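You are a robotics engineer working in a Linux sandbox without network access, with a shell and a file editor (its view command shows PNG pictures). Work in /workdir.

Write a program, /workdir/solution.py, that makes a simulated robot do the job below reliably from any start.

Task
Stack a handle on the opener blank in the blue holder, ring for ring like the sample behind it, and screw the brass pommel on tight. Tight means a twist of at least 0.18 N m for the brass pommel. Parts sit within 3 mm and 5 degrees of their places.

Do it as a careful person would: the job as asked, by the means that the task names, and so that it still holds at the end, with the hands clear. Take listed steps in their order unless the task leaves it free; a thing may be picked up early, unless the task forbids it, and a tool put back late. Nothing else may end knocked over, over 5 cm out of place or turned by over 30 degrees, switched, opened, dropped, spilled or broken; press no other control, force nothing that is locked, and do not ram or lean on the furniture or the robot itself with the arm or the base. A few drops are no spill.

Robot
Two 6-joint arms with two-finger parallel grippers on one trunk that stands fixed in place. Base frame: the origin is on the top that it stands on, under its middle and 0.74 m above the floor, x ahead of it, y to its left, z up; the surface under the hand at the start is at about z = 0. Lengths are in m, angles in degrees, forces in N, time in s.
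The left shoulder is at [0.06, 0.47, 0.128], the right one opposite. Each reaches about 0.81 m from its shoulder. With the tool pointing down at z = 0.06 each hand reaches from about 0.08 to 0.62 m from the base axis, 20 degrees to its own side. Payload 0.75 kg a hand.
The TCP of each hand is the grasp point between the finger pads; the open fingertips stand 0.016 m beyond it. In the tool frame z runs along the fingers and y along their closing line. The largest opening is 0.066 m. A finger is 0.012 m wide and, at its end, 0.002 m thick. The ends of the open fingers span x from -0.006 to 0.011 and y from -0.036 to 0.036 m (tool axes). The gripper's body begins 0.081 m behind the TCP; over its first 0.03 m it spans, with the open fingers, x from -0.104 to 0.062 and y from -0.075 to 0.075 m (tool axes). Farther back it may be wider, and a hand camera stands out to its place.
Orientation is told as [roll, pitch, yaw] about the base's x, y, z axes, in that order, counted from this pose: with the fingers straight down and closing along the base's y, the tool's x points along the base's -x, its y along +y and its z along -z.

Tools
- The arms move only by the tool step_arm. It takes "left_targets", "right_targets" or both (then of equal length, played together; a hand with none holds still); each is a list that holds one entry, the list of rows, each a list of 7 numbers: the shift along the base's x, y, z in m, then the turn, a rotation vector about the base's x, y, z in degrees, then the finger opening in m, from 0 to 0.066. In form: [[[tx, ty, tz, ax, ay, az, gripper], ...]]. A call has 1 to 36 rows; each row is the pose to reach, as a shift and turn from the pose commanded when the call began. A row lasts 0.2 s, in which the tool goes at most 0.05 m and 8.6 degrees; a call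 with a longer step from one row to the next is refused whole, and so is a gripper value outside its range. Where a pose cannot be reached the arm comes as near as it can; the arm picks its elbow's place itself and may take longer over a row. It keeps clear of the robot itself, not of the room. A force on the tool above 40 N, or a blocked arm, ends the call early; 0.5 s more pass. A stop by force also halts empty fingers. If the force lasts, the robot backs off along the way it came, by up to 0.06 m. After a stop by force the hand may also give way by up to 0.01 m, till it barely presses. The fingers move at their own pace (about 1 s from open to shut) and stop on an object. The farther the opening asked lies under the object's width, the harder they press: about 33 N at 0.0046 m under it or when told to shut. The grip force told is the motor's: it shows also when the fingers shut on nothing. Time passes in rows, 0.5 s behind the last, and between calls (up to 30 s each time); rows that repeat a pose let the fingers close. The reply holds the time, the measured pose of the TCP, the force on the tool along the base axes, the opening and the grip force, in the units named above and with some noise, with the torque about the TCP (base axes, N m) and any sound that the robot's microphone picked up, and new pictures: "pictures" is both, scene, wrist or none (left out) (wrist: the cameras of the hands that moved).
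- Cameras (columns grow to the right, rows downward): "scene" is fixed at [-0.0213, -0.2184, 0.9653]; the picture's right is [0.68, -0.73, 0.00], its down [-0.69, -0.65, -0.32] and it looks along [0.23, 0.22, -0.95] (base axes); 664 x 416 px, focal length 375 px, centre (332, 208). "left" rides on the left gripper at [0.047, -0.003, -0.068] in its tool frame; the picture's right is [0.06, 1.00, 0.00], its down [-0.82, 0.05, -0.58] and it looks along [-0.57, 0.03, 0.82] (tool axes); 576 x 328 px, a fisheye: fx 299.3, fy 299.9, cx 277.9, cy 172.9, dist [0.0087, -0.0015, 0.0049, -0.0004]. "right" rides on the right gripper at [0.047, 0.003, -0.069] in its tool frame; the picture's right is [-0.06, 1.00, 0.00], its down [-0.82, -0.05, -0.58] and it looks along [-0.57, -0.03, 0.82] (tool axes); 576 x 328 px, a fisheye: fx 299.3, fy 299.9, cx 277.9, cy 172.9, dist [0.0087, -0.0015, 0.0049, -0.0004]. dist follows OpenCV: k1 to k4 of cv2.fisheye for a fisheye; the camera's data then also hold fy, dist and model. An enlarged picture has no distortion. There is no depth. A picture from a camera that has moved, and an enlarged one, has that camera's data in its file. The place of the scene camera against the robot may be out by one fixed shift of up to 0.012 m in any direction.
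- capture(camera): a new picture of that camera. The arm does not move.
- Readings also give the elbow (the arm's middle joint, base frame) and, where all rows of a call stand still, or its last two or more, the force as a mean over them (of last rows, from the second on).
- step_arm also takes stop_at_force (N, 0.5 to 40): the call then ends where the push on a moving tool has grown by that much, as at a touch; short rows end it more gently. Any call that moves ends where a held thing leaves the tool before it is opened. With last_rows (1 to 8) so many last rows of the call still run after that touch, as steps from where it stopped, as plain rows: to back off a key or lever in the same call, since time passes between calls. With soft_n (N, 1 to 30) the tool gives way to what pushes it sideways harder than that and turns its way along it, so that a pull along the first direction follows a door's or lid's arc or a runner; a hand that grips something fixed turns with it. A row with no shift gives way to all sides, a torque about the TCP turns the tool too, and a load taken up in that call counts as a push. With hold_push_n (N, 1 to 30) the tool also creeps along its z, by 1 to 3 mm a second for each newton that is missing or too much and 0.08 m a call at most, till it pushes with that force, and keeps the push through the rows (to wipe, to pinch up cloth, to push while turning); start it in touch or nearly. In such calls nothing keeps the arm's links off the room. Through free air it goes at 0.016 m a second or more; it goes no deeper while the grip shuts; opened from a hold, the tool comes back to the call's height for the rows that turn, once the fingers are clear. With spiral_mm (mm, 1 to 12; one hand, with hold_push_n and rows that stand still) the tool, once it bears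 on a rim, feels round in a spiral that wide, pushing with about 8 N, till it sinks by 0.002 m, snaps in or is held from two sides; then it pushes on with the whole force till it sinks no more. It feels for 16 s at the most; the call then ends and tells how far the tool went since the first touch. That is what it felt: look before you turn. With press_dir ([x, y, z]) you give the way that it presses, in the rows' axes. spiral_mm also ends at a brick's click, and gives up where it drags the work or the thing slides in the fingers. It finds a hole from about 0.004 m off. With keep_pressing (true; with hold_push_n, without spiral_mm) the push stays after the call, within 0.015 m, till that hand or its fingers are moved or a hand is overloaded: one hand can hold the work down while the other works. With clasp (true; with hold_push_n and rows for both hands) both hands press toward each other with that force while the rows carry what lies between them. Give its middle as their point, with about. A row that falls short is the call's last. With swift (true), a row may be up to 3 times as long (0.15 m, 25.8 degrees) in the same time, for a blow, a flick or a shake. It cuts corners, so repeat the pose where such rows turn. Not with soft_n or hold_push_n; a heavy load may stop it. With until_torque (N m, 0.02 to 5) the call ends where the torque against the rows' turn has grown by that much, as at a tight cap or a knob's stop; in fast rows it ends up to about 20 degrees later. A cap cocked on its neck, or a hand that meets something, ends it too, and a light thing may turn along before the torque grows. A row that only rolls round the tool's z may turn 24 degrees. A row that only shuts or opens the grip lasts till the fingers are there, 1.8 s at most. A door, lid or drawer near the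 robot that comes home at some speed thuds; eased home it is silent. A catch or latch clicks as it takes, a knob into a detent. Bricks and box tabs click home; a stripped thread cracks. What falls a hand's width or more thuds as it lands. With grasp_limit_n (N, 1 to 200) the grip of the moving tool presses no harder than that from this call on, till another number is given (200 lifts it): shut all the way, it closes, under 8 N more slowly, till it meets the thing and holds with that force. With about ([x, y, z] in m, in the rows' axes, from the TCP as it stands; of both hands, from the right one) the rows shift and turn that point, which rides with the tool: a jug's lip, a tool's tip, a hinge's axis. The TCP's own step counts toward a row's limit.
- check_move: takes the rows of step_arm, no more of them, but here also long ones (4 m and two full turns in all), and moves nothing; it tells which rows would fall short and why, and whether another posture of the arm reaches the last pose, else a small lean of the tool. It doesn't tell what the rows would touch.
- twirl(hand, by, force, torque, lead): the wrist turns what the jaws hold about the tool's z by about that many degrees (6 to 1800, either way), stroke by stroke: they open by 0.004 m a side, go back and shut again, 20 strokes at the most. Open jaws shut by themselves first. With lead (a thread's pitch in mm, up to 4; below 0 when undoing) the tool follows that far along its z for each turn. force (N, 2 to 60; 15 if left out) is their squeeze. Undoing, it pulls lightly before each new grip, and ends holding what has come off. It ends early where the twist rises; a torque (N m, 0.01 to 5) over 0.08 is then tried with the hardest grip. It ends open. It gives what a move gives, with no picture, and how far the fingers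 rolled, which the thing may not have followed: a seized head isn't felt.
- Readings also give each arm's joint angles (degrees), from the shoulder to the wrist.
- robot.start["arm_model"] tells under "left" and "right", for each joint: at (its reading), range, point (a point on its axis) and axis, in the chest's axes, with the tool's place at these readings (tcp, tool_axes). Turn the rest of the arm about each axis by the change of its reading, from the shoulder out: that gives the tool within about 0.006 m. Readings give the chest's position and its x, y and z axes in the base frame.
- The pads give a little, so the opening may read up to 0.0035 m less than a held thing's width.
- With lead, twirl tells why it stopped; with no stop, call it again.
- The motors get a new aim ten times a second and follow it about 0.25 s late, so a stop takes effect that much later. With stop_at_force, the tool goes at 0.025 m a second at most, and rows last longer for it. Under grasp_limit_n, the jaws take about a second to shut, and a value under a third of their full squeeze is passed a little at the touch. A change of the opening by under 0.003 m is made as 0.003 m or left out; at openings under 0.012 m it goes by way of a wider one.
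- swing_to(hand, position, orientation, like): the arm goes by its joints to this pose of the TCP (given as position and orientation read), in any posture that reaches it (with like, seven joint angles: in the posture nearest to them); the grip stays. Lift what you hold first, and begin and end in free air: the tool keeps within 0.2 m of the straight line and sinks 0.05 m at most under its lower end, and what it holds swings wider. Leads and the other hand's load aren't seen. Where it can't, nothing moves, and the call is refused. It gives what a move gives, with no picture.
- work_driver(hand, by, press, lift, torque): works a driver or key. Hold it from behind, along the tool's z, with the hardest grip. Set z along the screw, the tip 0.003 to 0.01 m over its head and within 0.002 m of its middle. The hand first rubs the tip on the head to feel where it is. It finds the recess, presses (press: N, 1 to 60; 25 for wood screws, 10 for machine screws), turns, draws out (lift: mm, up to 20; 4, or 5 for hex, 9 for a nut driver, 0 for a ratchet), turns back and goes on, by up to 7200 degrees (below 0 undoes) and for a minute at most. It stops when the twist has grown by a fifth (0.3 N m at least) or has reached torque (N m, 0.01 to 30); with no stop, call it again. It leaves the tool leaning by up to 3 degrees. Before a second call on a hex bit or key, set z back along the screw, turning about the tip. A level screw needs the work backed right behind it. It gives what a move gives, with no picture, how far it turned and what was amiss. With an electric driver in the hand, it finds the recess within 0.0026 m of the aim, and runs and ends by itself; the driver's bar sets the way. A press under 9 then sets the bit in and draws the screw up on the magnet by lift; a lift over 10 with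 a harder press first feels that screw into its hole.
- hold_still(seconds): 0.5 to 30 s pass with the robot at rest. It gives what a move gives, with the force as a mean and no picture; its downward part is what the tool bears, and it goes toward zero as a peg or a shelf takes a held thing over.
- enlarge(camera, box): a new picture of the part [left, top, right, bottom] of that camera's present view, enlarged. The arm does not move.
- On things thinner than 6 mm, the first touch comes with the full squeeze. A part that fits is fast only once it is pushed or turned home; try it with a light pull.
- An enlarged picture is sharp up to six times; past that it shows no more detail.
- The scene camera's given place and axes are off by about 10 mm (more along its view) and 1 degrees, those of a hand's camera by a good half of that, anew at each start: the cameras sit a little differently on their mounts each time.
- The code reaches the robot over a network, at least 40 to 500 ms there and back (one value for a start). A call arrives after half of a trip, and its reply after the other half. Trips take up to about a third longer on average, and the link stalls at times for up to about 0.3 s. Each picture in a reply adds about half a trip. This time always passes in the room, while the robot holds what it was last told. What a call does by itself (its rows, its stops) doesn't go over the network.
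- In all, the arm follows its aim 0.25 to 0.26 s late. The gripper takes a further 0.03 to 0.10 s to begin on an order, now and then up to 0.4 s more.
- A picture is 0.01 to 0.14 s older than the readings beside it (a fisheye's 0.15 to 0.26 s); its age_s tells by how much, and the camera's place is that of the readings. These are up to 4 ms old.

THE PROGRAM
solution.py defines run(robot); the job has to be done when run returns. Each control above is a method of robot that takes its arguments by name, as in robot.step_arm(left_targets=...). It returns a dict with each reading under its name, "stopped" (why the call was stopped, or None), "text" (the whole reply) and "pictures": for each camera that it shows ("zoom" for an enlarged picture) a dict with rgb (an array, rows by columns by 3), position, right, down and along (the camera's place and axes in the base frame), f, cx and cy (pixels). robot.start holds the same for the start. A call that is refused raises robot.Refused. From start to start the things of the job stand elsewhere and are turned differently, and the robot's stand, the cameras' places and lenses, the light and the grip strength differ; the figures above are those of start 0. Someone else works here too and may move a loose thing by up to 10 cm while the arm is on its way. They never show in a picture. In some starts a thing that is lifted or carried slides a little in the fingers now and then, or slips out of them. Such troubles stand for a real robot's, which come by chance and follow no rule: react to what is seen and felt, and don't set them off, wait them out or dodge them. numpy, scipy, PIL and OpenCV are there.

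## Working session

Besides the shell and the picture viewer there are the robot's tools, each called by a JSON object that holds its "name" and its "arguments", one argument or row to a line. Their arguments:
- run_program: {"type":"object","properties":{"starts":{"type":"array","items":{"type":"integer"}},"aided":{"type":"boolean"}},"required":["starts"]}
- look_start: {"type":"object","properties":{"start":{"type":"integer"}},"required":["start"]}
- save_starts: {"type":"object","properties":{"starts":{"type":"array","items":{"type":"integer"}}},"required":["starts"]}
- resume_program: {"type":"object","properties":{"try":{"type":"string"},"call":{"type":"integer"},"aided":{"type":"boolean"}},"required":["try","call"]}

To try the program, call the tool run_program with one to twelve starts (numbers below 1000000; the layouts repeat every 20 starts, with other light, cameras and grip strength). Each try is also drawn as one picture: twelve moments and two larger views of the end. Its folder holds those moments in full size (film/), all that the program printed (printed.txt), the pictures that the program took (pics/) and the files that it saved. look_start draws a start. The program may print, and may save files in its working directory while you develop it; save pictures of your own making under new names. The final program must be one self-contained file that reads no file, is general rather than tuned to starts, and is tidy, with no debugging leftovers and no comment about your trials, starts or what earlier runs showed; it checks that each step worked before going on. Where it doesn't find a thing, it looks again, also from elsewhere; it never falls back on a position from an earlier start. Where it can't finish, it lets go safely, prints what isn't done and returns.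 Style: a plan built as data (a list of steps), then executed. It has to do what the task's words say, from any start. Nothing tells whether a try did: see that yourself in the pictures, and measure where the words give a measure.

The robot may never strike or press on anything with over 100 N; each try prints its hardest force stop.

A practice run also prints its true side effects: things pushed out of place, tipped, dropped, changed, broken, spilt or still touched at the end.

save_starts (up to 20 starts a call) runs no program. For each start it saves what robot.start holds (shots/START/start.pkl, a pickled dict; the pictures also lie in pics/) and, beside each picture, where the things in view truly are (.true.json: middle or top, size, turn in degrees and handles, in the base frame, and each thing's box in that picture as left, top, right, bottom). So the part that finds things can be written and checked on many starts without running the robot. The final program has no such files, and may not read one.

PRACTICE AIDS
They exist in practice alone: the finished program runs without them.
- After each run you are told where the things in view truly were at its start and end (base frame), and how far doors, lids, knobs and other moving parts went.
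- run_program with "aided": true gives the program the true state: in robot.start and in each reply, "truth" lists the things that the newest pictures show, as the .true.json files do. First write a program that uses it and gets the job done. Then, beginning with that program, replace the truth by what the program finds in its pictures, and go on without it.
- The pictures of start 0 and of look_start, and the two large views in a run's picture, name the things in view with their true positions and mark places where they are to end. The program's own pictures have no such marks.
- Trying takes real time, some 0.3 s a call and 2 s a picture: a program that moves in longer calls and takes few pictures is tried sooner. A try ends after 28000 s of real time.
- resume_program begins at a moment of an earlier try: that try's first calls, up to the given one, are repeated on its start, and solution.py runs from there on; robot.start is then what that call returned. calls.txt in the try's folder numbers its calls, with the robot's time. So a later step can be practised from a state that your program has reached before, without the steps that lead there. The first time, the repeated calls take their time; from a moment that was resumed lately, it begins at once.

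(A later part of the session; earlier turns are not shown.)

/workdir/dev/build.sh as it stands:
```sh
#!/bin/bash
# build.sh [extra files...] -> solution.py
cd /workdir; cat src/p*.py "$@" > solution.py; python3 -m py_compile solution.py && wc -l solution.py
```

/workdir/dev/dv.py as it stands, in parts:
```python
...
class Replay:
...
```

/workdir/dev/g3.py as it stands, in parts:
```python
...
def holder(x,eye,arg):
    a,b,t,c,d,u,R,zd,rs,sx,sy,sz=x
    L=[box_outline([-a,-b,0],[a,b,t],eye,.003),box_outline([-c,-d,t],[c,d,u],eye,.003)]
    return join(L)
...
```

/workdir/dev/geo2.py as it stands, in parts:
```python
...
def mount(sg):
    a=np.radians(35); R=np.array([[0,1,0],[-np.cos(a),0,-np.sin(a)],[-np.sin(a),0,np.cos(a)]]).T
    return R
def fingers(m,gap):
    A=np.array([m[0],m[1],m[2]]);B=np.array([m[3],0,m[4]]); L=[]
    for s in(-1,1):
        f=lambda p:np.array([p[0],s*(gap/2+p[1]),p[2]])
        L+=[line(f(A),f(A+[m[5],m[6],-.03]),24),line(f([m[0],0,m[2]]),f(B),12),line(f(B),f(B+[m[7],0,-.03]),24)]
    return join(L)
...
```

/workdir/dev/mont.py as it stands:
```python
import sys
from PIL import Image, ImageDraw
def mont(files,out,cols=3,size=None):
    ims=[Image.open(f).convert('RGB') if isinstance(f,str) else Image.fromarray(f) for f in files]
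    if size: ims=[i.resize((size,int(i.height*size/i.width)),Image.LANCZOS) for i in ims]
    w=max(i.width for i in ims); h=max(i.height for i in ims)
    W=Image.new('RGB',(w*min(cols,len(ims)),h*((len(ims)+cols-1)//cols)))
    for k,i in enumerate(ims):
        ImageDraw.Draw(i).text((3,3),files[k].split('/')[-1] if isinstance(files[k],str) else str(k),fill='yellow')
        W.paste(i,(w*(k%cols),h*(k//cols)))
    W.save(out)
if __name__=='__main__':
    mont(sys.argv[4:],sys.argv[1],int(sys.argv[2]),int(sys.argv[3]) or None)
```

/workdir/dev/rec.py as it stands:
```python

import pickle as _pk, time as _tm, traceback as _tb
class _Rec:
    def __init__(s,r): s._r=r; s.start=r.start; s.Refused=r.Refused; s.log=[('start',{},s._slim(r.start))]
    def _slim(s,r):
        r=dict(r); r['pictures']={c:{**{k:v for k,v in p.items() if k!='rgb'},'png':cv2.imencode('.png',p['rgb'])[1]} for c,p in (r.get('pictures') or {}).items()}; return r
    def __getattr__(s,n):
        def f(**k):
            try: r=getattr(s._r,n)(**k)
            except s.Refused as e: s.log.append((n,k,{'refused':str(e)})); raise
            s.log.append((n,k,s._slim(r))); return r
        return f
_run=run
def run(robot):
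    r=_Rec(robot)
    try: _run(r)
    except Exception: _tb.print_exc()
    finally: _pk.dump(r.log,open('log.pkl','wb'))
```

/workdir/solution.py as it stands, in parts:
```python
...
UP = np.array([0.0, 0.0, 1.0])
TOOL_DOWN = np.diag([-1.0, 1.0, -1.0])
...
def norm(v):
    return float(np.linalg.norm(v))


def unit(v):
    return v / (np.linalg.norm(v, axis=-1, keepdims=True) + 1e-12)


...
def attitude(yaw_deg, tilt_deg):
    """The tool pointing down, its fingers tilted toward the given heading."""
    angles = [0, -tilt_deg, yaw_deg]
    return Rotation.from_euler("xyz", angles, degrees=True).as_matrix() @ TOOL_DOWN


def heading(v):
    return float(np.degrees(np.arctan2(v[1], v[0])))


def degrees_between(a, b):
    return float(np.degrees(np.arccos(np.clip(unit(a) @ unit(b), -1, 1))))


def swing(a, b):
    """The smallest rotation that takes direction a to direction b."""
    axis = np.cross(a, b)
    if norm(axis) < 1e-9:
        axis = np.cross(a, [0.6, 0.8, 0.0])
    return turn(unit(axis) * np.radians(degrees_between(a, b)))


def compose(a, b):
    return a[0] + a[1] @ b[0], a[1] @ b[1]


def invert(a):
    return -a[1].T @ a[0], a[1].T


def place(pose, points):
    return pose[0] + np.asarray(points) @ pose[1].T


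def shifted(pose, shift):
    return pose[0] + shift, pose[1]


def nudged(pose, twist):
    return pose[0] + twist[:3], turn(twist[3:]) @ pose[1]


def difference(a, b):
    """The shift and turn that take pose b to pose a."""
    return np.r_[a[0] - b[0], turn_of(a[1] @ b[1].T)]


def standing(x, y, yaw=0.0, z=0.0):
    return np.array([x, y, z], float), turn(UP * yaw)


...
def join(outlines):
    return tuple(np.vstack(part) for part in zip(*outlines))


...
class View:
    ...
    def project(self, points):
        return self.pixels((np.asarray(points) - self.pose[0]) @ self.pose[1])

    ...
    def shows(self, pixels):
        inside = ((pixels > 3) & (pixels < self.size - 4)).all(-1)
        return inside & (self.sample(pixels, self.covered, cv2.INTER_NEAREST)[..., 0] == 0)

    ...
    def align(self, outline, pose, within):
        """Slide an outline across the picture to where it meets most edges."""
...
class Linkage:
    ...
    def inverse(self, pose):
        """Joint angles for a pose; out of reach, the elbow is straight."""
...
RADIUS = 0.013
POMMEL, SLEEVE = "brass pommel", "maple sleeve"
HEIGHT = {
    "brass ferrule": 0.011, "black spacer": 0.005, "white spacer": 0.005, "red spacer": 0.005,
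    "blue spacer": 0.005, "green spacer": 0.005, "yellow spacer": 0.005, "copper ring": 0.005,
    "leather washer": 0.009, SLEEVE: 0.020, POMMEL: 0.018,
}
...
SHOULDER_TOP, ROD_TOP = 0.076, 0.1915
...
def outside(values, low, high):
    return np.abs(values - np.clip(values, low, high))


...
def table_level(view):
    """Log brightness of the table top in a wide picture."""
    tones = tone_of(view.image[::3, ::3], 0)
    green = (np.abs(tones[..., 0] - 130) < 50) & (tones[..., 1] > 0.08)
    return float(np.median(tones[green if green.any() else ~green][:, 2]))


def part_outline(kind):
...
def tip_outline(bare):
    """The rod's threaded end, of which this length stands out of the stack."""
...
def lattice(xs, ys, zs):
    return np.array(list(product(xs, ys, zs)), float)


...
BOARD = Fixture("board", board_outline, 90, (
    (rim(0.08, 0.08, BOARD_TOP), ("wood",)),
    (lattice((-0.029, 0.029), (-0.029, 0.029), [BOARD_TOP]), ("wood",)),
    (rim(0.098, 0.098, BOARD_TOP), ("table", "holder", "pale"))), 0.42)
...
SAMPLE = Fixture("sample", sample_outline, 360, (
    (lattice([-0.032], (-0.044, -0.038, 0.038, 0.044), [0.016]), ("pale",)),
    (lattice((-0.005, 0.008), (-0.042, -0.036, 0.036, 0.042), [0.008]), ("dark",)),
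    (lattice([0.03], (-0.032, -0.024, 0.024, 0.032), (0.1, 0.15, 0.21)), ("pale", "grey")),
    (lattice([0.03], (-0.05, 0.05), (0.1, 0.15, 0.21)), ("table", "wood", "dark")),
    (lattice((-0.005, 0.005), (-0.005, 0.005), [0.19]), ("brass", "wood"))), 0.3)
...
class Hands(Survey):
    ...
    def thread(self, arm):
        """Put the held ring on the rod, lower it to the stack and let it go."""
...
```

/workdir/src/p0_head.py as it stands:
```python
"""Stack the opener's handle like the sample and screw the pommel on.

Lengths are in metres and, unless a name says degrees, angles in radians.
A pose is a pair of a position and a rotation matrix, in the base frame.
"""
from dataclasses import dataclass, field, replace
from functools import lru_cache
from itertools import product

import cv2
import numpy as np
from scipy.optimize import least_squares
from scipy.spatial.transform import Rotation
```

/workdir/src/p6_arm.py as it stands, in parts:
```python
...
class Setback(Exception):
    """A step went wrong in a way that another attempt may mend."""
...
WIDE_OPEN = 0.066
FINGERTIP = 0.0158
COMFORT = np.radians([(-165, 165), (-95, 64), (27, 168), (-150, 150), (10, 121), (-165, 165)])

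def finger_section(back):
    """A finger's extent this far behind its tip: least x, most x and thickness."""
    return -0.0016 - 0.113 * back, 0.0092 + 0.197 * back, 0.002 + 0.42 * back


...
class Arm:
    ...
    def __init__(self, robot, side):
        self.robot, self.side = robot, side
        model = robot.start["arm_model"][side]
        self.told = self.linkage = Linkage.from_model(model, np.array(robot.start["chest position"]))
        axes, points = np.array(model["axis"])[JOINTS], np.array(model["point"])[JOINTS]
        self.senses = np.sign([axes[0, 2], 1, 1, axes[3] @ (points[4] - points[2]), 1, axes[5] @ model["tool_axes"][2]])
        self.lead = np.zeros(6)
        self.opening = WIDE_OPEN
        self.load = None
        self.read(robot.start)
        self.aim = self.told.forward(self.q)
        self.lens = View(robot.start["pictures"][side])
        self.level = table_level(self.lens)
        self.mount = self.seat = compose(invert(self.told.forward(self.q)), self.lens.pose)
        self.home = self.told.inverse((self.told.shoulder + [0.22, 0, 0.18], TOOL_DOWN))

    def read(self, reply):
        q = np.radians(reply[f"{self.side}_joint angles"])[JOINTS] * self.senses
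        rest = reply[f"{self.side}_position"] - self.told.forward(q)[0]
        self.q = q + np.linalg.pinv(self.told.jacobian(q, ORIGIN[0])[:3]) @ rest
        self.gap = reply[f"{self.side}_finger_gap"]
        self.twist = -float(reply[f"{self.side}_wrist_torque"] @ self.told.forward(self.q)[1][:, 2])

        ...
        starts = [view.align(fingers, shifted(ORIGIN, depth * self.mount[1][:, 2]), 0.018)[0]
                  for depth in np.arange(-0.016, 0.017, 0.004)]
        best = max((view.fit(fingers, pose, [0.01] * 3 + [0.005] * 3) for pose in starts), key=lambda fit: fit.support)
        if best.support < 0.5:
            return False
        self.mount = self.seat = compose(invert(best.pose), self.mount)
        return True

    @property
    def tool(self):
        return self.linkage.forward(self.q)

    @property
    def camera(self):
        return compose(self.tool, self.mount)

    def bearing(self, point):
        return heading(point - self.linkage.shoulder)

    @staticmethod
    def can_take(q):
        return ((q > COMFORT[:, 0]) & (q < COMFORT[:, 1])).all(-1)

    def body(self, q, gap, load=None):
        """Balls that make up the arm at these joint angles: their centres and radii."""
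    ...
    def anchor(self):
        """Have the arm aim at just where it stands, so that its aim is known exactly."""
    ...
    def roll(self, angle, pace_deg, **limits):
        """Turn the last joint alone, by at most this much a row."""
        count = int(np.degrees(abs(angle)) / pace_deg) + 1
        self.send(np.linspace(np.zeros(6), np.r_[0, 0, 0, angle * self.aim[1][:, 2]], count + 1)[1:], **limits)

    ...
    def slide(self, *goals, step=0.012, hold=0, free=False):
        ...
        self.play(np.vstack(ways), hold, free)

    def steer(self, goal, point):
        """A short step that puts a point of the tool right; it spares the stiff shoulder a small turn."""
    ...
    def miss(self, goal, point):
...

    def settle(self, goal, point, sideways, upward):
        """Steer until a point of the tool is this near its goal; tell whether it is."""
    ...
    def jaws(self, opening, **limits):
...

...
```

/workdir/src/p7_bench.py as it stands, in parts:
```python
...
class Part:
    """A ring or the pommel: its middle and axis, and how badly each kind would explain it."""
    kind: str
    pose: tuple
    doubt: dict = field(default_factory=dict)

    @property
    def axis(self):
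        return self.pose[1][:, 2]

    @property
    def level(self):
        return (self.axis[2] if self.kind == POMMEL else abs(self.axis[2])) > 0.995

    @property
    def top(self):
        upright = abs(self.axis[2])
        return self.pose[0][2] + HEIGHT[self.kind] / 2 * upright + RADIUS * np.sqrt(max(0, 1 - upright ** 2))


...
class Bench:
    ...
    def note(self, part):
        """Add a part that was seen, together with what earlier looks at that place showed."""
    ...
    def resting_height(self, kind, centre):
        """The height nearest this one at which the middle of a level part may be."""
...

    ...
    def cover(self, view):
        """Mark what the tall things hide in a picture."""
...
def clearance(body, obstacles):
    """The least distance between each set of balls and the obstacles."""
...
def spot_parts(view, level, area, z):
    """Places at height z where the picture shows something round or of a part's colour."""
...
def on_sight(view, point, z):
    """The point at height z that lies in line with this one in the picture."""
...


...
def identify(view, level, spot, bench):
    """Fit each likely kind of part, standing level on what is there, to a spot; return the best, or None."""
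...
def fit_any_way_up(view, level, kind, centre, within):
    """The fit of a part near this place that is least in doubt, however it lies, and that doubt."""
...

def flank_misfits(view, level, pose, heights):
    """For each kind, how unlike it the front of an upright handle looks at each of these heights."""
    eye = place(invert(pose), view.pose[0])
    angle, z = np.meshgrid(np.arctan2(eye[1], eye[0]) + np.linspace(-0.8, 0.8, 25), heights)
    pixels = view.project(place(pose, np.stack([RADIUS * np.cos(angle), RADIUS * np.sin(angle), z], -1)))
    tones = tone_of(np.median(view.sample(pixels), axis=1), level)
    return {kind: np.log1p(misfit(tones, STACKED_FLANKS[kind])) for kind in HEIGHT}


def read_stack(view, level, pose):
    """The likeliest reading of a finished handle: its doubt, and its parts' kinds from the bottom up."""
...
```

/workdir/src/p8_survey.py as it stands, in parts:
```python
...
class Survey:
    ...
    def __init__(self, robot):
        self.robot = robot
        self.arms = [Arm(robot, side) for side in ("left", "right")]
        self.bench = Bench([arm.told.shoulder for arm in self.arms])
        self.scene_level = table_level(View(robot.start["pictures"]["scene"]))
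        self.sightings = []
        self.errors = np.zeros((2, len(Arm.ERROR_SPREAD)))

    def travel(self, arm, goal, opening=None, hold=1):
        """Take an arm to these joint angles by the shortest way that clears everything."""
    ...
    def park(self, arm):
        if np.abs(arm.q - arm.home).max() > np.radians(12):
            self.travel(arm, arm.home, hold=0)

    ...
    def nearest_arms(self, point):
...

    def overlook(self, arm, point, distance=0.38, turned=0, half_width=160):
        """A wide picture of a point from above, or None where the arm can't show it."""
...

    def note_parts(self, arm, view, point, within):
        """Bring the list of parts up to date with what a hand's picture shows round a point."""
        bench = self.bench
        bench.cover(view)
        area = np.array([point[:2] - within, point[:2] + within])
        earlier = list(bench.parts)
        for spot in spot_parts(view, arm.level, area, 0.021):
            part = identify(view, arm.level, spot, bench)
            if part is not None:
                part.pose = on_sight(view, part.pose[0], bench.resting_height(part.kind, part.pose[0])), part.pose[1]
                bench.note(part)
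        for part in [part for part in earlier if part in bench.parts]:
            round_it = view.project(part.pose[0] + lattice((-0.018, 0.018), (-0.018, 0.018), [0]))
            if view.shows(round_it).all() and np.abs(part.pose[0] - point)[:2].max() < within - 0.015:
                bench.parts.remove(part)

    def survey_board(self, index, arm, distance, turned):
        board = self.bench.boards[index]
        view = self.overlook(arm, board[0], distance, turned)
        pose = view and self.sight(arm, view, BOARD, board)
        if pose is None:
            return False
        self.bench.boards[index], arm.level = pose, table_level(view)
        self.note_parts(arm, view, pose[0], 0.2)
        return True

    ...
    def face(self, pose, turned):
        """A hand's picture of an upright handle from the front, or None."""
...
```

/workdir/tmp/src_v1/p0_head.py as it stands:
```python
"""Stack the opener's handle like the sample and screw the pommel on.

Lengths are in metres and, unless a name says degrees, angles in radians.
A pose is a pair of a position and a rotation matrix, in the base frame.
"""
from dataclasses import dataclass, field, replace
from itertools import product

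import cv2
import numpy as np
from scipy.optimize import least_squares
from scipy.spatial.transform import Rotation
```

```bash
cd /workdir; cat > src/p9_hands.py <<'E'

# ---------------------------------------------------------------- taking parts up

RING_TILTS = (20, 26, 32, 38, 45, 54, 63)
BACK_OFF = 0.035


@dataclass
class Grasp:
    cost: float
    arm: Arm
    part: Part
    pose: tuple
    opening: float

    @property
    def hover(self):
        return shifted(self.pose, -BACK_OFF * self.pose[1][:, 2])


@lru_cache
def holds(kind, tilt):
    """Ways to have a part between the pads with the tool tilted against its axis: cost, and its middle."""
    half = HEIGHT[kind] / 2
    flank = np.linspace(-half, 0.001 if kind == POMMEL else half, 21)
    ways = []
    for across, deep in product((0.004, 0.007) if tilt else (0.0015,), np.arange(0.003, 0.0225, 0.001)):
        x, z = across - flank * np.sin(np.radians(tilt)), deep - flank * np.cos(np.radians(tilt))
        low, high, _ = finger_section(FINGERTIP - z)
        touch = ((z < FINGERTIP) & (x > low) & (x < high)).mean() * np.ptp(flank)
        overhang = (FINGERTIP - deep) * np.cos(np.radians(tilt)) - half
        if touch > 0.0028 and overhang < (0.006 if tilt else -0.002):
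            cost = (2 * (1 - touch / np.ptp(flank)) + 60 * max(0, overhang - 0.002)
                    + 0.3 * (across > 0.005) + max(0, abs(tilt) - RING_TILTS[0]) / 12)
            ways.append((cost, np.array([across, 0, deep])))
    return ways


def upright(load, yaw):
    """The tool's attitude, at this heading, that stands a held part upright."""
    axes = attitude(yaw, 0)
    return swing(axes @ load.axis, UP) @ axes


def underside(load):
    return load.pose[0] - load.axis * HEIGHT[load.kind] / 2


def carrying(load, axes, point):
    """The tool's pose that has the middle of the held part's underside at this point."""
    return point - axes @ underside(load), axes


class Hands(Survey):
    """Finds parts, takes them up and sets them down."""

    def rod_approach(self, arm, load):
        """The heading at which an arm best brings a load to the rod, and where it hovers to see both; or None."""
        obstacles, tip = self.bench.obstacles(), self.bench.tip
        turns = (0, 15, -15, 30, -30, 50, -50, 90, -90)
        turns = turns[self.misses % 3:] + turns[:self.misses % 3]
        for elbow, turned, aside in product(np.radians([42, 28]), turns, (0, 0.01)):
            yaw = arm.bearing(tip) + turned
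            axes = upright(load, yaw)
            eye = axes @ (arm.mount[0] - underside(load))
            above = max(0.012, (0.02 - aside) * eye[2] / max(0.02, norm(eye[:2]) - RADIUS))
            hover = carrying(load, axes, tip + above * UP - aside * unit(eye * [1, 1, 0]))
            q = np.array([arm.linkage.inverse(pose) for pose in (hover, carrying(load, axes, tip - 0.004 * UP))])
            if arm.can_take(q).all() and q[0, 2] > elbow and clearance(arm.body(q[0], 0.03), obstacles)[0] > 0.008:
                return yaw, hover
        return None

    def rod_tilts(self, arm, kind):
        """The tilts of the tool with which an arm can bring such a part to the rod."""
        return [tilt for tilt in ((0,) if kind == POMMEL else RING_TILTS)
                if self.rod_approach(arm, Part(kind, (np.array([0.002, 0, 0.01]), attitude(0, tilt).T)))]

    def best_grasp(self, arm, part, tilts):
        """The cheapest grasp of a part that the arm can take without touching anything else, or None."""
        centre = part.pose[0]
        first_yaw = arm.bearing(centre) if part.level else heading(part.axis)
        axes = [part.axis] if part.level or part.kind == POMMEL else [part.axis, -part.axis]
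        options = []
        for axis, yaw, tilt in product(axes, first_yaw + np.arange(0, 360, 12), tilts):
            frame = swing(UP, axis) @ attitude(yaw, tilt)
            awkward = abs((heading(-frame[:, 0]) - arm.bearing(centre) + 180) % 360 - 180) / 100
            if frame[2, 2] < -0.5:
                options += [(cost + awkward + dearer, centre - frame @ middle, frame, opening)
                            for cost, middle in holds(part.kind, tilt) for dearer, opening in ((0, 0.042), (0.4, 0.034))]
        options.sort(key=lambda option: option[0])
        obstacles, best = self.bench.obstacles(without=part), None
        for first in range(0, len(options), 120):
            if best is not None and best.cost < options[first][0] + 0.1:
                break
            costs, positions, frames, openings = map(np.array, zip(*options[first:first + 120]))
            q, q_mid, q_hover = (arm.linkage.inverse((positions - back * frames[..., 2], frames))
                                 for back in (0, 0.012, BACK_OFF))
            for opening in np.unique(openings):
                rows = np.flatnonzero((openings == opening) & arm.can_take(q) & arm.can_take(q_hover))
                if len(rows):
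                    room = np.min([clearance(arm.body(at[rows], gap), obstacles) - spare for at, gap, spare in (
                        (q, opening, 0), (q, 2 * RADIUS, 0), (q_mid, opening, 0), (q_hover, opening, 0.004))], axis=0)
                    total = np.where(room > 0, costs[rows] + 500 * np.maximum(0, 0.0033 - room), np.inf)
                    k = rows[total.argmin()]
                    if total.min() < (np.inf if best is None else best.cost):
                        best = Grasp(total.min(), arm, part, (positions[k], frames[k]), opening)
        return best

    def choose(self, kind, arms, tilts_for):
        """The best grasp of any known part of this kind, or None."""
        best = None
        pairs = [(arm, part) for arm in arms for part in self.bench.parts if part.kind == kind]
        for arm, part in sorted(pairs, key=lambda pair: self.detour(*pair)):
            if best is None or self.detour(arm, part) + 0.5 < best[0]:
                grasp = self.best_grasp(arm, part, tilts_for(arm))
                if grasp is not None and (best is None or grasp.cost + self.detour(arm, part) < best[0]):
                    best = grasp.cost + self.detour(arm, part), grasp
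        return best and best[1]

    def detour(self, arm, part):
        """What speaks against this arm's taking this part, other than the grasp itself."""
        far = max(0, norm(part.pose[0] - arm.told.shoulder) - 0.4)
        return 10 * far + 0.5 * arm.parked + 0.1 * max(0, part.doubt[part.kind]) + 2 * part.failures

    def inspect(self, arm, part):
        """Look at a part from close by; return it as it lies, and how far the arm is out there."""
        bench, kind = self.bench, part.kind
        view = arm.look(part.pose[0], 105)
        bench.cover(view)
        bench.parts.remove(part)
        area = np.array([part.pose[0][:2] - 0.05, part.pose[0][:2] + 0.05])
        spots = sorted(spot_parts(view, arm.level, area, part.top), key=lambda spot: norm(spot - part.pose[0]))
        others = (identify(view, arm.level, spot, bench) for spot in spots[:3])
        found = next((other for other in others if other and (other.kind == kind or bench.note(other))), None)
        found = settle_pose(view, arm.level, found or part, found is not None)
        if found is None:
            self.last_seen[kind] = part.pose[0]
            raise Setback(f"the {kind} isn't where it was")
        drift = found.pose[0] - part.pose[0]
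        if not (found.level and part.level and norm(drift) < 0.017):
            rise = found.pose[0][2] - bench.resting_height(kind, found.pose[0])
            drift = rise * UP if found.level and abs(rise) < 0.005 else arm.drift * UP
        found.pose, found.failures, arm.drift = shifted(found.pose, -drift), part.failures, drift
        bench.parts.append(found)
        return found

    def pick(self, grasp, tilts):
        """Take a part up, after a close look at it."""
        arm, part = grasp.arm, grasp.part
        for _ in range(4):
            self.travel(arm, arm.linkage.inverse(grasp.hover), grasp.opening)
            part = self.inspect(arm, part)
            grasp = self.best_grasp(arm, part, tilts)
            if grasp is None:
                raise Setback(f"the {part.kind} can't be reached as it lies")
            grasp.pose = shifted(grasp.pose, arm.drift)
            change = difference(grasp.hover, arm.tool)
            if norm(change[:3]) < 0.016 and norm(change[3:]) < np.radians(15):
                break
        else:
            raise Setback(f"the {part.kind} doesn't keep its place")
        seen = shifted(part.pose, arm.drift)
        middle, near = place(invert(grasp.pose), seen[0]), shifted(grasp.pose, 0.002 * UP)
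        arm.opening, self.last_seen[part.kind] = grasp.opening, part.pose[0]
        try:
            arm.slide(shifted(grasp.pose, -0.018 * grasp.pose[1][:, 2]), near, step=0.009, hold=1)
            if not arm.settle(near, middle, 0.0015, 0.0012):
                raise Setback(f"the fingers didn't get down to the {part.kind}")
            arm.steer(grasp.pose, middle)
            arm.jaws(0, grasp_limit_n=FULL_GRIP)
            if not 0.021 < arm.gap < 0.028:
                raise Setback(f"the fingers didn't close on the {part.kind}")
        except Setback:
            part.failures += 1
            arm.jaws(grasp.opening)
            arm.slide(grasp.hover)
            raise
        position, axes = compose(invert(arm.tool), seen)
        axis = axes[:, 2] * (1 if part.kind == POMMEL else -np.sign(axes[2, 2]))
        arm.load = Part(part.kind, (position * [1, 0, 1], swing(UP, unit(axis * [1, 0, 1]))), part.doubt)
        self.bench.parts.remove(part)
        arm.slide(shifted(arm.tool, 0.03 * UP), step=0.01)

    def search(self, kind, thorough):
        """Look for a part: round where one last was and, if thorough, all over the table."""
        bench = self.bench
        centre = self.last_seen.pop(kind, bench.holder[0]) * [1, 1, 0]
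        looks = [(centre, 0.3, -30), (centre, 0.4, 40)]
        if thorough:
            places = sorted(lattice((0.05, 0.25, 0.45), (-0.36, -0.12, 0.12, 0.36), [0]), key=lambda at: norm(at - centre))
            looks += [(point, 0.38, 0) for point in places]
        known = sum(part.kind == kind for part in bench.parts)
        for point, distance, turned in looks:
            self.look_round(point, distance, turned, kind)
            if sum(part.kind == kind for part in bench.parts) > known:
                return

    def take_up(self, kind, arms, tilts_for):
        """Have one of these arms hold a part of this kind, and return that arm."""
        if kind in self.last_seen:
            self.search(kind, thorough=False)
        if all(part.kind != kind for part in self.bench.parts):
            self.search(kind, thorough=True)
        grasp = self.choose(kind, arms, tilts_for)
        if grasp is None:
            return None
        self.pick(grasp, tilts_for(grasp.arm))
        del self.last_seen[kind]
        return grasp.arm

    def free_place(self, arm, takers):
        """The tool's pose that stands the held part on a free piece of table within these arms' reach."""
        obstacles, load = self.bench.obstacles(), arm.load
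        points = lattice(np.arange(0.08, 0.5, 0.02), np.arange(-0.4, 0.41, 0.02), [0])
        room = clearance((points[:, None] + 0.002 * UP, np.zeros(1)), obstacles[1:])
        stretch = np.max([outside(np.linalg.norm(points - one.told.shoulder, axis=1), 0.3, 0.42) for one in (arm, *takers)], axis=0)
        away = np.linalg.norm((points - arm.tool[0])[:, :2], axis=1)
        for point, turned in product(points[np.argsort(stretch + 0.05 * away - 3 * room.clip(max=0.06))[:30]], (0, 40, -40)):
            pose = carrying(load, upright(load, arm.bearing(point) + turned), point)
            q = np.array([arm.linkage.inverse(shifted(pose, height * UP)) for height in (0.005, 0.03)])
            if arm.can_take(q).all() and clearance(arm.body(q, 0.042), obstacles[1:]).min() > 0.012:
                return pose
        raise Setback(f"there is no free place for the {load.kind}")

    def set_down(self, arm, takers=()):
        """Stand the held part upright on the table."""
        pose, load = self.free_place(arm, takers), arm.load
        hover = shifted(pose, 0.03 * UP)
        self.travel(arm, arm.linkage.inverse(hover))
        arm.slide(shifted(pose, 0.008 * UP), step=0.008)
        arm.slide(shifted(pose, (arm.drift[2] - 0.004) * UP), step=0.003, hold=1)
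        centre = place(arm.tool, load.pose[0])
        arm.load = None
        self.bench.parts.append(Part(load.kind, standing(*centre[:2], z=HEIGHT[load.kind] / 2), load.doubt))
        arm.jaws(0.042)
        arm.slide(shifted(arm.tool, -BACK_OFF * arm.tool[1][:, 2]))

    def fetch(self, kind):
        """Return an arm that holds such a part in a way that it can be put on the rod."""
        for arm in self.arms:
            if arm.load is not None:
                if arm.load.kind == kind and self.fit_for_rod(arm):
                    return arm
                self.set_down(arm)
        tilts = {arm: self.rod_tilts(arm, kind) for arm in self.arms}
        able = [arm for arm in self.arms if tilts[arm]]
        if not able:
            raise Setback(f"neither hand can bring a {kind} to the rod")
        askew = kind == POMMEL and not all(part.level for part in self.bench.parts if part.kind == kind)
        arm = None if askew else self.take_up(kind, able, tilts.get)
        if arm is None:
            helper = self.take_up(kind, self.arms, lambda arm: (0, -20, -40, -55, *RING_TILTS))
            if helper is None:
                self.bench.parts = [part for part in self.bench.parts if part.kind != kind]
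                raise Setback(f"no {kind} is found within reach")
            self.set_down(helper, able[:1])
            arm = self.take_up(kind, able, tilts.get)
        if arm is None:
            raise Setback(f"the {kind} can't be taken for the rod")
        return arm

    def fit_for_rod(self, arm):
        square = arm.load.kind != POMMEL or degrees_between(arm.load.axis, -UP) < 4
        return square and self.misses % 3 != 2 and self.rod_approach(arm, arm.load) is not None
E
cat > src/pa_build.py <<'E'


# ---------------------------------------------------------------- building the handle

TIGHT = 0.28
RUNNING_GRIP = 10
POMMEL_IN_HAND = np.array([0.0018, 0, 0.0098])


class Job(Hands):
    """The steps of the job."""

    def __init__(self, robot):
        super().__init__(robot)
        self.pattern = ()
        self.screwer = None
        self.seated = False

    def read_sample(self):
        """Read the sample's rings from different sides until two readings agree."""
        bench, readings = self.bench, []
        for turned in (0, 25, -25, 45, -45):
            arm, view = self.face(bench.sample, turned)
            pose = view and self.sight(arm, view, SAMPLE, bench.sample)
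            if pose is not None:
                bench.sample = pose
                kinds = read_handle(view, pose)
                if kinds and kinds in readings:
                    self.pattern = kinds
                    return
                readings.append(kinds)
        raise Setback("the sample can't be read")

    def measure_load(self, arm, view):
        """Find how the part now lies in the fingers."""
        outline, expected = part_outline(arm.load.kind), compose(arm.tool, arm.load.pose)
        best = None
        for pitch, depth in product((0, 0.2, -0.2, 0.45, -0.45), (0, 0.004, -0.004)):
            start = nudged(expected, np.r_[depth * unit(expected[0] - view.pose[0]), pitch * arm.tool[1][:, 1]])
            fit = view.fit(outline, view.align(outline, start, 0.008)[0], [0.003] * 3 + [0.1] * 3)
            if best is None or fit.support > best.support + 0.02:
                best = fit
            if best.support > 0.6:
                break
        if best.support < 0.3:
            raise Setback(f"the {arm.load.kind} doesn't show in the fingers")
        if arm.load.kind == POMMEL and degrees_between(best.pose[1][:, 2], -arm.tool[1][:, 2]) < 10:
            best = view.fit(outline, (best.pose[0], arm.tool[1] @ TOOL_DOWN), [0.003] * 3 + [0.001] * 3)
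        arm.load = replace(arm.load, pose=compose(invert(arm.tool), best.pose))
        view.cover(place(best.pose, outline(place(invert(best.pose), view.pose[0]))[0]), 2)

    def measure_tip(self, view):
        """Find the rod's end; the blank has some play in its holder."""
        bench = self.bench
        outline, sight = tip_outline(ROD_TOP - bench.stack_top), unit(bench.tip - view.pose[0])
        fits = []
        for depth in (0, 0.005, -0.005):
            start, _ = view.align(outline, (bench.tip + depth * sight, np.eye(3)), 0.012)
            fits.append(view.fit(outline, start, [0.01, 0.01, 0.004, 0.01, 0.01, 0.001],
                                 prior=(np.r_[start[0][:2], bench.tip[2]], np.eye(3))))
        best = max(fits, key=lambda fit: fit.support)
        if best.support < 0.3 or best.seen < 0.7:
            raise Setback("the rod's end doesn't show")
        bench.tip = best.pose[0]

    def line_up(self, arm):
        """Bring the held part just over the rod's end; return the tool's attitude there."""
        bench = self.bench
        for look in range(3):
            approach = self.rod_approach(arm, arm.load)
            if approach is None:
                raise Setback(f"the {arm.load.kind} can't be brought to the rod as it is held")
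            yaw, hover = approach
            change = difference(hover, arm.tool)
            if look and norm(change[:3]) < 0.016 and norm(change[3:]) < np.radians(16):
                break
            self.travel(arm, arm.linkage.inverse(hover), hold=2)
            view = arm.look((bench.tip + place(arm.tool, arm.load.pose[0])) / 2, 100)
            self.measure_load(arm, view)
            self.measure_tip(view)
        if arm.load.kind == POMMEL and not self.fit_for_rod(arm):
            raise Setback("the pommel has turned in the fingers")
        axes = upright(arm.load, yaw)
        near = carrying(arm.load, axes, bench.tip + 0.004 * UP)
        arm.slide(shifted(near, 0.005 * UP), near, step=0.007, hold=1, free=True)
        if not arm.settle(near, underside(arm.load), 0.0008, 0.002):
            raise Setback(f"the {arm.load.kind} doesn't come to rest over the rod")
        return axes

    def enter(self, arm):
        """Put the held part's hole over the rod's end; return the tool's attitude there."""
        self.misses += 1
        axes = self.line_up(arm)
        entered = carrying(arm.load, axes, self.bench.tip - 0.0055 * UP)
        arm.slide(entered, step=0.004, hold=1)
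        if arm.miss(entered, underside(arm.load))[2] > 0.0032:
            arm.slide(shifted(entered, 0.022 * UP))
            raise Setback(f"the {arm.load.kind} caught on the rod's end")
        self.misses = 0
        return axes

    def stack(self, kind):
        """Put a ring on the rod, lower it to the stack and let it go."""
        arm, bench = self.fetch(kind), self.bench
        axes = self.enter(arm)
        load, foot, rise = arm.load, bench.holder[0], (bench.tip[2] - ROD_TOP) * UP
        heights = np.arange(bench.stack_top + 0.002, ROD_TOP - 0.005, 0.001)
        points = foot + (bench.tip - rise - foot) * heights[:, None] / ROD_TOP
        q = arm.linkage.inverse((points - axes @ underside(load), np.tile(axes, (len(points), 1, 1))))
        barred = ~arm.can_take(q) | (clearance(arm.body(q, 0.022), bench.obstacles()) < 0.002)
        arm.load = None
        if not barred[-1]:
            arm.slide(carrying(load, axes, points[np.flatnonzero(barred).max(initial=-1) + 1] + rise), step=0.011)
        arm.jaws(0.04)
        view = arm.look(points[0] + HEIGHT[kind] * UP, 90)
        bench.stacked.append(kind)
        arm.slide(shifted(arm.tool, 0.035 * unit(axes[:, 0] * [1, 1, 0]) + 0.012 * UP), step=0.02)

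    def roll_range(self, arm):
        """The last joint's angles between which the hand can turn on the spot."""
        angles = np.radians(np.arange(-165, 166, 15))
        q = np.c_[np.tile(arm.q[:5], (len(angles), 1)), angles]
        obstacles = self.bench.obstacles()
        barred = angles[clearance(arm.body(q, 0.04), obstacles[obstacles[:, -1] > 0.2]) < 0.02]
        return (barred[barred < arm.q[5]].max(initial=-np.pi) + 0.3, barred[barred > arm.q[5]].min(initial=np.pi) - 0.3)

    def start_pommel(self):
        """Set the pommel on the rod and start it on its thread."""
        arm = self.screwer = self.fetch(POMMEL)
        self.enter(arm)
        arm.load = None
        self.stroke(arm, 12)

    def stroke(self, arm, pace_deg):
        """Turn the gripped pommel as far as the wrist goes or till it seats, and let it go."""
        try:
            arm.roll(max(0, self.roll_range(arm)[1] - arm.q[5]), pace_deg, until_torque=0.12)
        except Halt:
            self.seated = True
        arm.jaws(0.04)
        if self.seated:
            arm.anchor()

    def regrip(self, arm, start, grip):
        """Wind the open hand back, centre it on the pommel and grip."""
        arm.roll(start - arm.q[5], 23)
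        outline = part_outline(POMMEL)
        expected = place(arm.tool, POMMEL_IN_HAND), np.eye(3)
        view = arm.look(expected[0], 90)
        starts = [view.align(outline, shifted(expected, depth * unit(expected[0] - view.pose[0])), 0.008)[0]
                  for depth in (0, 0.005, -0.005)]
        fit = max((view.fit(outline, pose, [0.005] * 3 + [0.001] * 3) for pose in starts), key=lambda fit: fit.support)
        if fit.support < 0.4:
            raise Setback("the pommel doesn't show on the rod")
        axes = attitude(heading(-arm.tool[1][:, 0]), 0)
        if not arm.settle((fit.pose[0] - axes @ POMMEL_IN_HAND, axes), POMMEL_IN_HAND, 0.0011, 0.0011):
            raise Setback("the hand doesn't come to rest round the pommel")
        arm.jaws(0, grasp_limit_n=grip)
        if not 0.023 < arm.gap < 0.028:
            arm.jaws(0.04)
            raise Setback("the fingers didn't close on the pommel")

    def run_down(self):
        arm = self.screwer
        for _ in range(12):
            if self.seated:
                return
            self.regrip(arm, self.roll_range(arm)[0], RUNNING_GRIP)
            self.stroke(arm, 15)
        raise Setback("the pommel doesn't seat")

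    def tighten(self):
        """Turn the seated pommel on in small steps until the wrist feels the twist."""
        arm = self.screwer
        self.regrip(arm, min(arm.q[5], self.roll_range(arm)[1] - 2), FULL_GRIP)
        for _ in range(40):
            arm.roll(np.radians(2.5), 3)
            print(f"twist {arm.twist:.2f} j6 {np.degrees(arm.q[5]):.1f} gap {arm.gap:.4f}")
            if arm.twist > TIGHT:
                break
        arm.jaws(0.04)
        arm.look(place(arm.tool, POMMEL_IN_HAND), 90)

    def clear_hands(self):
        for arm in self.arms:
            if arm is self.screwer:
                arm.slide(shifted(arm.tool, 0.025 * UP))
            self.park(arm)

    def compare(self):
        arm, view = self.face(self.bench.holder if self.bench.holder[1][0, 0] > 0 else compose(self.bench.holder, standing(0, 0, np.pi)), 0)
        self.park(arm)

    def recover(self):
        """Take stock after a setback."""
        for arm in self.arms:
            if arm.load is not None and arm.gap < 0.02:
                self.last_seen[arm.load.kind] = arm.tool[0]
                arm.load = None


# ---------------------------------------------------------------- the plan

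@dataclass(frozen=True)
class Step:
    aim: str
    action: object
    arguments: tuple = ()
    attempts: int = 3


def looking_plan(job):
    return [
        Step("check the hand cameras", job.seat_cameras),
        Step("find the boards, the holder and the sample", job.find_fixtures),
        Step("look over the left board", job.survey_with, ("left",)),
        Step("look over the right board", job.survey_with, ("right",)),
        Step("read the sample", job.read_sample),
    ]


def building_plan(job):
    rings = job.pattern[:-1]
    return [
        *(Step(f"stack ring {number} ({kind})", job.stack, (kind,), 8) for number, kind in enumerate(rings, 1)),
        Step("start the pommel on the rod", job.start_pommel, attempts=8),
        Step("screw the pommel down", job.run_down),
        Step("tighten the pommel", job.tighten),
        Step("clear the hands", job.clear_hands),
        Step("compare the handle with the sample", job.compare),
    ]


def execute(job, plan):
    """Do the steps in their order, each as often as it takes and may; return those left undone."""
    for index, step in enumerate(plan):
        for _ in range(step.attempts):
            try:
                step.action(*step.arguments)
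                break
            except (Setback, job.robot.Refused) as setback:
                print(f"{step.aim}: {setback}")
                job.recover()
        else:
            return plan[index:]
    return []


def run(robot):
    job = Job(robot)
    undone = execute(job, looking_plan(job)) or execute(job, building_plan(job))
    print("Not done: " + "; ".join(step.aim for step in undone) if undone else "The handle is stacked and tight.")
E
python3 - <<'E'
def sub(f,a,b,n=1):
    s=open(f).read(); assert s.count(a)>=1,(f,a); open(f,'w').write(s.replace(a,b))
f='src/p6_arm.py'
sub(f,"FINGERTIP = 0.0158\n","FULL_GRIP = 200\nFINGERTIP = 0.0158\n")
sub(f,"        self.load = None\n","        self.load = None\n        self.drift = np.zeros(3)\n")
sub(f,'''    def bearing(self''','''    @property
    def parked(self):
        return np.abs(self.q - self.home).max() < np.radians(12)

    def bearing(self''')
f='src/p7_bench.py'
sub(f,"    doubt: dict = field(default_factory=dict)\n","    doubt: dict = field(default_factory=dict)\n    failures: int = 0\n")
sub(f,'''def flank_misfits''','''def settle_pose(view, level, part, stands_level):
    """A part as a close picture shows it near its supposed pose, or None if it isn't there."""
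    if stands_level:
        outline = part_outline(part.kind)
        fit = view.fit(outline, part.pose, [0.01, 0.01, 0.004, 0.01, 0.01, 0.001])
        free = view.fit(outline, fit.pose, [0.01] * 3 + [0.2] * 3)
        if fit.support > 0.55 and degrees_between(free.pose[1][:, 2], UP) < 7:
            return replace(part, pose=(fit.pose[0], np.eye(3)))
    fit, doubt = fit_any_way_up(view, level, part.kind, part.pose[0], 0.016)
    if doubt > 20:
        return None
    axis = fit.pose[1][:, 2]
    axis = axis if part.kind == POMMEL or axis[2] > 0 else -axis
    return replace(part, pose=(fit.pose[0], swing(UP, axis) if degrees_between(axis, UP) > 7 else np.eye(3)))


def flank_misfits''')
s=open(f).read(); s+='''

def read_handle(view, pose):
    """The kinds of a finished handle's parts from the bottom up, or None where the picture leaves doubt."""
    doubt, kinds = min(read_stack(view, table_level(view) + shade, pose) for shade in (0, -0.15, 0.15, 0.3))
    return kinds if doubt < 75 else None
'''; open(f,'w').write(s)
f='src/p8_survey.py'
sub(f,"        if np.abs(arm.q - arm.home).max() > np.radians(12):\n","        if not arm.parked:\n")
sub(f,"        self.sightings = []\n","        self.sightings = []\n        self.last_seen = {}\n        self.misses = 0\n")
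s=open(f).read()
a=s.index('    def note_parts('); b=s.index('    def survey_board(')
s=s[:a]+'''    def note_parts(self, arm, view, point, sought=None):
        """Bring the list of parts up to date with a hand's picture; one kind is sought any way up."""
        bench, within = self.bench, 0.2
        bench.cover(view)
        earlier = list(bench.parts)
        for spot in spot_parts(view, arm.level, np.array([point[:2] - within, point[:2] + within]), 0.021):
            part = identify(view, arm.level, spot, bench)
            if part is not None:
                part.pose = on_sight(view, part.pose[0], bench.resting_height(part.kind, part.pose[0])), part.pose[1]
            elif sought is not None:
                fit, doubt = fit_any_way_up(view, arm.level, sought, spot, 0.008)
                part = Part(sought, fit.pose, {**dict.fromkeys(HEIGHT, 40.0), sought: doubt}) if doubt < 13 else None
            if part is not None:
                bench.note(part)
        for part in [part for part in earlier if part in bench.parts]:
            round_it = view.project(part.pose[0] + lattice((-0.018, 0.018), (-0.018, 0.018), [0]))
            if view.shows(round_it).all() and np.abs(part.pose[0] - point)[:2].max() < within - 0.015:
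                bench.parts.remove(part)

    def look_round(self, point, distance, turned, sought):
        """Look anew at what is round a point."""
        bench = self.bench
        for arm in self.nearest_arms(point):
            view = self.overlook(arm, point, distance, turned)
            if view is not None:
                for index, board in enumerate(bench.boards):
                    if norm(board[0] - point) < 0.12:
                        bench.boards[index] = self.sight(arm, view, BOARD, board) or board
                self.note_parts(arm, view, point, sought)
                return

'''+s[b:]
s=s.replace("self.note_parts(arm, view, pose[0], 0.2)","self.note_parts(arm, view, pose[0])")
open(f,'w').write(s)
E
cat > dev/none.py <<'E'
E
dev/build.sh dev/rec.py; python3 -m pyflakes solution.py 2>/dev/null | head
```

```text
1877 solution.py
```

```bash
cd /workdir; python3 - <<'E'
def sub(f,a,b,n=1):
    s=open(f).read(); assert s.count(a)>=1,(f,a); open(f,'w').write(s.replace(a,b))
sub('src/pa_build.py','''            arm.slide(carrying(load, axes, points[np.flatnonzero(barred).max(initial=-1) + 1] + rise), step=0.011)
''','''            with suppress(Halt):
                arm.slide(carrying(load, axes, points[np.flatnonzero(barred).max(initial=-1) + 1] + rise), step=0.011)
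''')
sub('src/p0_head.py','from dataclasses','from contextlib import suppress\nfrom dataclasses')
E
dev/build.sh dev/rec.py; cat > dev/q1.py <<'E'
from dv import *
L=load('013_start3'); L=L[:21]+L[19:21]+L[21:]
try: run(Replay(L))
except End as e: print('End',e)
E
time python3 dev/q1.py
```

```text
1879 solution.py
read the sample: the right arm fell short of its goal
End 22 step_arm
real	0m6.754s
user	0m6.738s
sys	0m0.159s
```

{"name": "run_program", "arguments": {
  "starts": [3,1],
  "aided": true
}}

```text
start 3: the program ran to its end; ended at 237 s after 166 calls; force stops 0; side effects: op ring2 is still touched; picture: runs/016_start3/film.png
truly, at the start (base frame, m): brass ferrule middle [0.221, 0.128, 0.023], turned -68.0 degrees; black spacer middle [0.248, -0.211, 0.02], turned -112.0 degrees; red spacer middle [0.188, 0.052, 0.02], turned -68.0 degrees; white spacer middle [0.258, -0.34, 0.02], turned -112.0 degrees; leather washer middle [0.253, 0.203, 0.022], turned -68.0 degrees; leather washer middle [0.205, -0.319, 0.022], turned -112.0 degrees; copper ring middle [0.145, 0.16, 0.02], turned -68.0 degrees; maple sleeve middle [0.297, -0.022, 0.01], turned 79.0 degrees; copper ring middle [0.302, -0.233, 0.02], turned -112.0 degrees; leather washer middle [0.296, 0.095, 0.022], turned -68.0 degrees; leather washer middle [0.356, -0.254, 0.022], turned -112.0 degrees; white spacer middle [0.226, -0.265, 0.02], turned -112.0 degrees; blue spacer middle [0.199, 0.182, 0.02], turned -68.0 degrees; black spacer middle [0.275, 0.149, 0.02], turned -68.0 degrees; brass pommel middle [0.254, -0.387, 0.009], turned 82.0 degrees; opener blank middle [0.3, -0.1, 0.1], turned -90.0 degrees
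truly, at the end (base frame, m): brass ferrule middle [0.3, -0.1, 0.082], turned -55.0 degrees; black spacer middle [0.248, -0.211, 0.02], turned -112.0 degrees; red spacer middle [0.299, -0.101, 0.205], turned -53.0 degrees; white spacer middle [0.258, -0.34, 0.02], turned -112.0 degrees; leather washer middle [0.253, 0.203, 0.022], turned -68.0 degrees; leather washer middle [0.205, -0.319, 0.022], turned -112.0 degrees; copper ring middle [0.145, 0.161, 0.02], turned -68.0 degrees; maple sleeve middle [0.297, -0.022, 0.01], turned 79.0 degrees; copper ring middle [0.302, -0.233, 0.02], turned -112.0 degrees; leather washer middle [0.296, 0.095, 0.022], turned -68.0 degrees; leather washer middle [0.356, -0.254, 0.022], turned -112.0 degrees; white spacer middle [0.226, -0.265, 0.02], turned -112.0 degrees; blue spacer middle [0.199, 0.182, 0.02], turned -68.0 degrees; black spacer middle [0.3, -0.1, 0.09], turned -65.0 degrees; brass pommel middle [0.254, -0.387, 0.009], turned 82.0 degrees; opener blank middle [0.3, -0.1, 0.1], turned -90.0 degrees
stack ring 1 (brass ferrule): the brass ferrule can't be brought to the rod as it is held
stack ring 1 (brass ferrule): the brass ferrule can't be brought to the rod as it is held
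stack ring 1 (brass ferrule): the brass ferrule doesn't come to rest over the rod
stack ring 3 (red spacer): the red spacer caught on the rod's end
stack ring 3 (red spacer): the red spacer doesn't come to rest over the rod
stack ring 3 (red spacer): the red spacer can't be brought to the rod as it is held
stack ring 3 (red spacer): the red spacer can't be brought to the rod as it is held
stack ring 3 (red spacer): the red spacer can't be brought to the rod as it is held
stack ring 3 (red spacer): the red spacer doesn't come to rest over the rod
stack ring 3 (red spacer): the red spacer doesn't come to rest over the rod
stack ring 3 (red spacer): the red spacer doesn't come to rest over the rod
Not done: stack ring 3 (red spacer); stack ring 4 (white spacer); stack ring 5 (leather washer); stack ring 6 (leather washer); stack ring 7 (copper ring); stack ring 8 (maple sleeve); stack ring 9 (copper ring); stack ring 10 (leather washer); stack ring 11 (leather washer); stack ring 12 (white spacer); stack ring 13 (blue spacer); stack ring 14 (black spacer); start the pommel on the rod; screw the pommel down; tighten the pommel; clear the hands; compare the handle with the sample

start 1: the program ran to its end; ended at 171 s after 102 calls; force stops 0; side effects: none; picture: runs/016_start1/film.png
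truly, at the start (base frame, m): brass ferrule middle [0.192, 0.234, 0.023], turned -57.0 degrees; black spacer middle [0.011, -0.136, 0.02], turned -84.0 degrees; red spacer middle [0.175, 0.154, 0.02], turned -57.0 degrees; white spacer middle [0.081, -0.246, 0.02], turned -84.0 degrees; leather washer middle [0.209, 0.314, 0.022], turned -57.0 degrees; leather washer middle [0.023, -0.251, 0.022], turned -84.0 degrees; copper ring middle [0.112, 0.251, 0.02], turned -57.0 degrees; maple sleeve middle [0.165, 0.028, 0.01], turned 125.0 degrees; copper ring middle [0.069, -0.13, 0.02], turned -84.0 degrees; leather washer middle [0.272, 0.217, 0.022], turned -57.0 degrees; leather washer middle [0.127, -0.124, 0.022], turned -84.0 degrees; white spacer middle [0.017, -0.194, 0.02], turned -84.0 degrees; blue spacer middle [0.16, 0.283, 0.02], turned -57.0 degrees; black spacer middle [0.241, 0.266, 0.02], turned -57.0 degrees; brass pommel middle [0.075, -0.188, 0.026], turned -84.0 degrees; left ring board middle [0.192, 0.234, 0.011], turned -57.0 degrees
truly, at the end (base frame, m): brass ferrule middle [0.1, 0.05, 0.082], turned -62.0 degrees; black spacer middle [0.011, -0.136, 0.02], turned -84.0 degrees; red spacer middle [0.1, 0.05, 0.095], turned -52.0 degrees; white spacer middle [0.1, 0.05, 0.1], turned -33.0 degrees; leather washer middle [0.209, 0.316, 0.022], turned -57.0 degrees; leather washer middle [0.023, -0.252, 0.022], turned -84.0 degrees; copper ring middle [0.112, 0.252, 0.02], turned -57.0 degrees; maple sleeve middle [0.165, 0.028, 0.01], turned 125.0 degrees; copper ring middle [0.069, -0.131, 0.02], turned -84.0 degrees; leather washer middle [0.272, 0.219, 0.022], turned -57.0 degrees; leather washer middle [0.126, -0.125, 0.022],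 turned -84.0 degrees; white spacer middle [0.224, -0.182, 0.003], turned -123.0 degrees; blue spacer middle [0.161, 0.284, 0.02], turned -57.0 degrees; black spacer middle [0.1, 0.05, 0.09], turned -74.0 degrees; brass pommel middle [0.075, -0.188, 0.026], turned -84.0 degrees; opener blank middle [0.1, 0.05, 0.1], turned -90.0 degrees
stack ring 4 (white spacer): the right arm has no free way
stack ring 4 (white spacer): the right arm has no free way
stack ring 4 (white spacer): the white spacer doesn't come to rest over the rod
stack ring 5 (leather washer): the right arm has no free way
stack ring 5 (leather washer): the right arm has no free way
stack ring 5 (leather washer): the right arm has no free way
stack ring 5 (leather washer): the right arm has no free way
stack ring 5 (leather washer): the right arm has no free way
stack ring 5 (leather washer): the right arm has no free way
stack ring 5 (leather washer): the right arm has no free way
stack ring 5 (leather washer): the right arm has no free way
Not done: stack ring 5 (leather washer); stack ring 6 (leather washer); stack ring 7 (copper ring); stack ring 8 (maple sleeve); stack ring 9 (copper ring); stack ring 10 (leather washer); stack ring 11 (leather washer); stack ring 12 (white spacer); stack ring 13 (blue spacer); stack ring 14 (black spacer); start the pommel on the rod; screw the pommel down; tighten the pommel; clear the hands; compare the handle with the sample
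```

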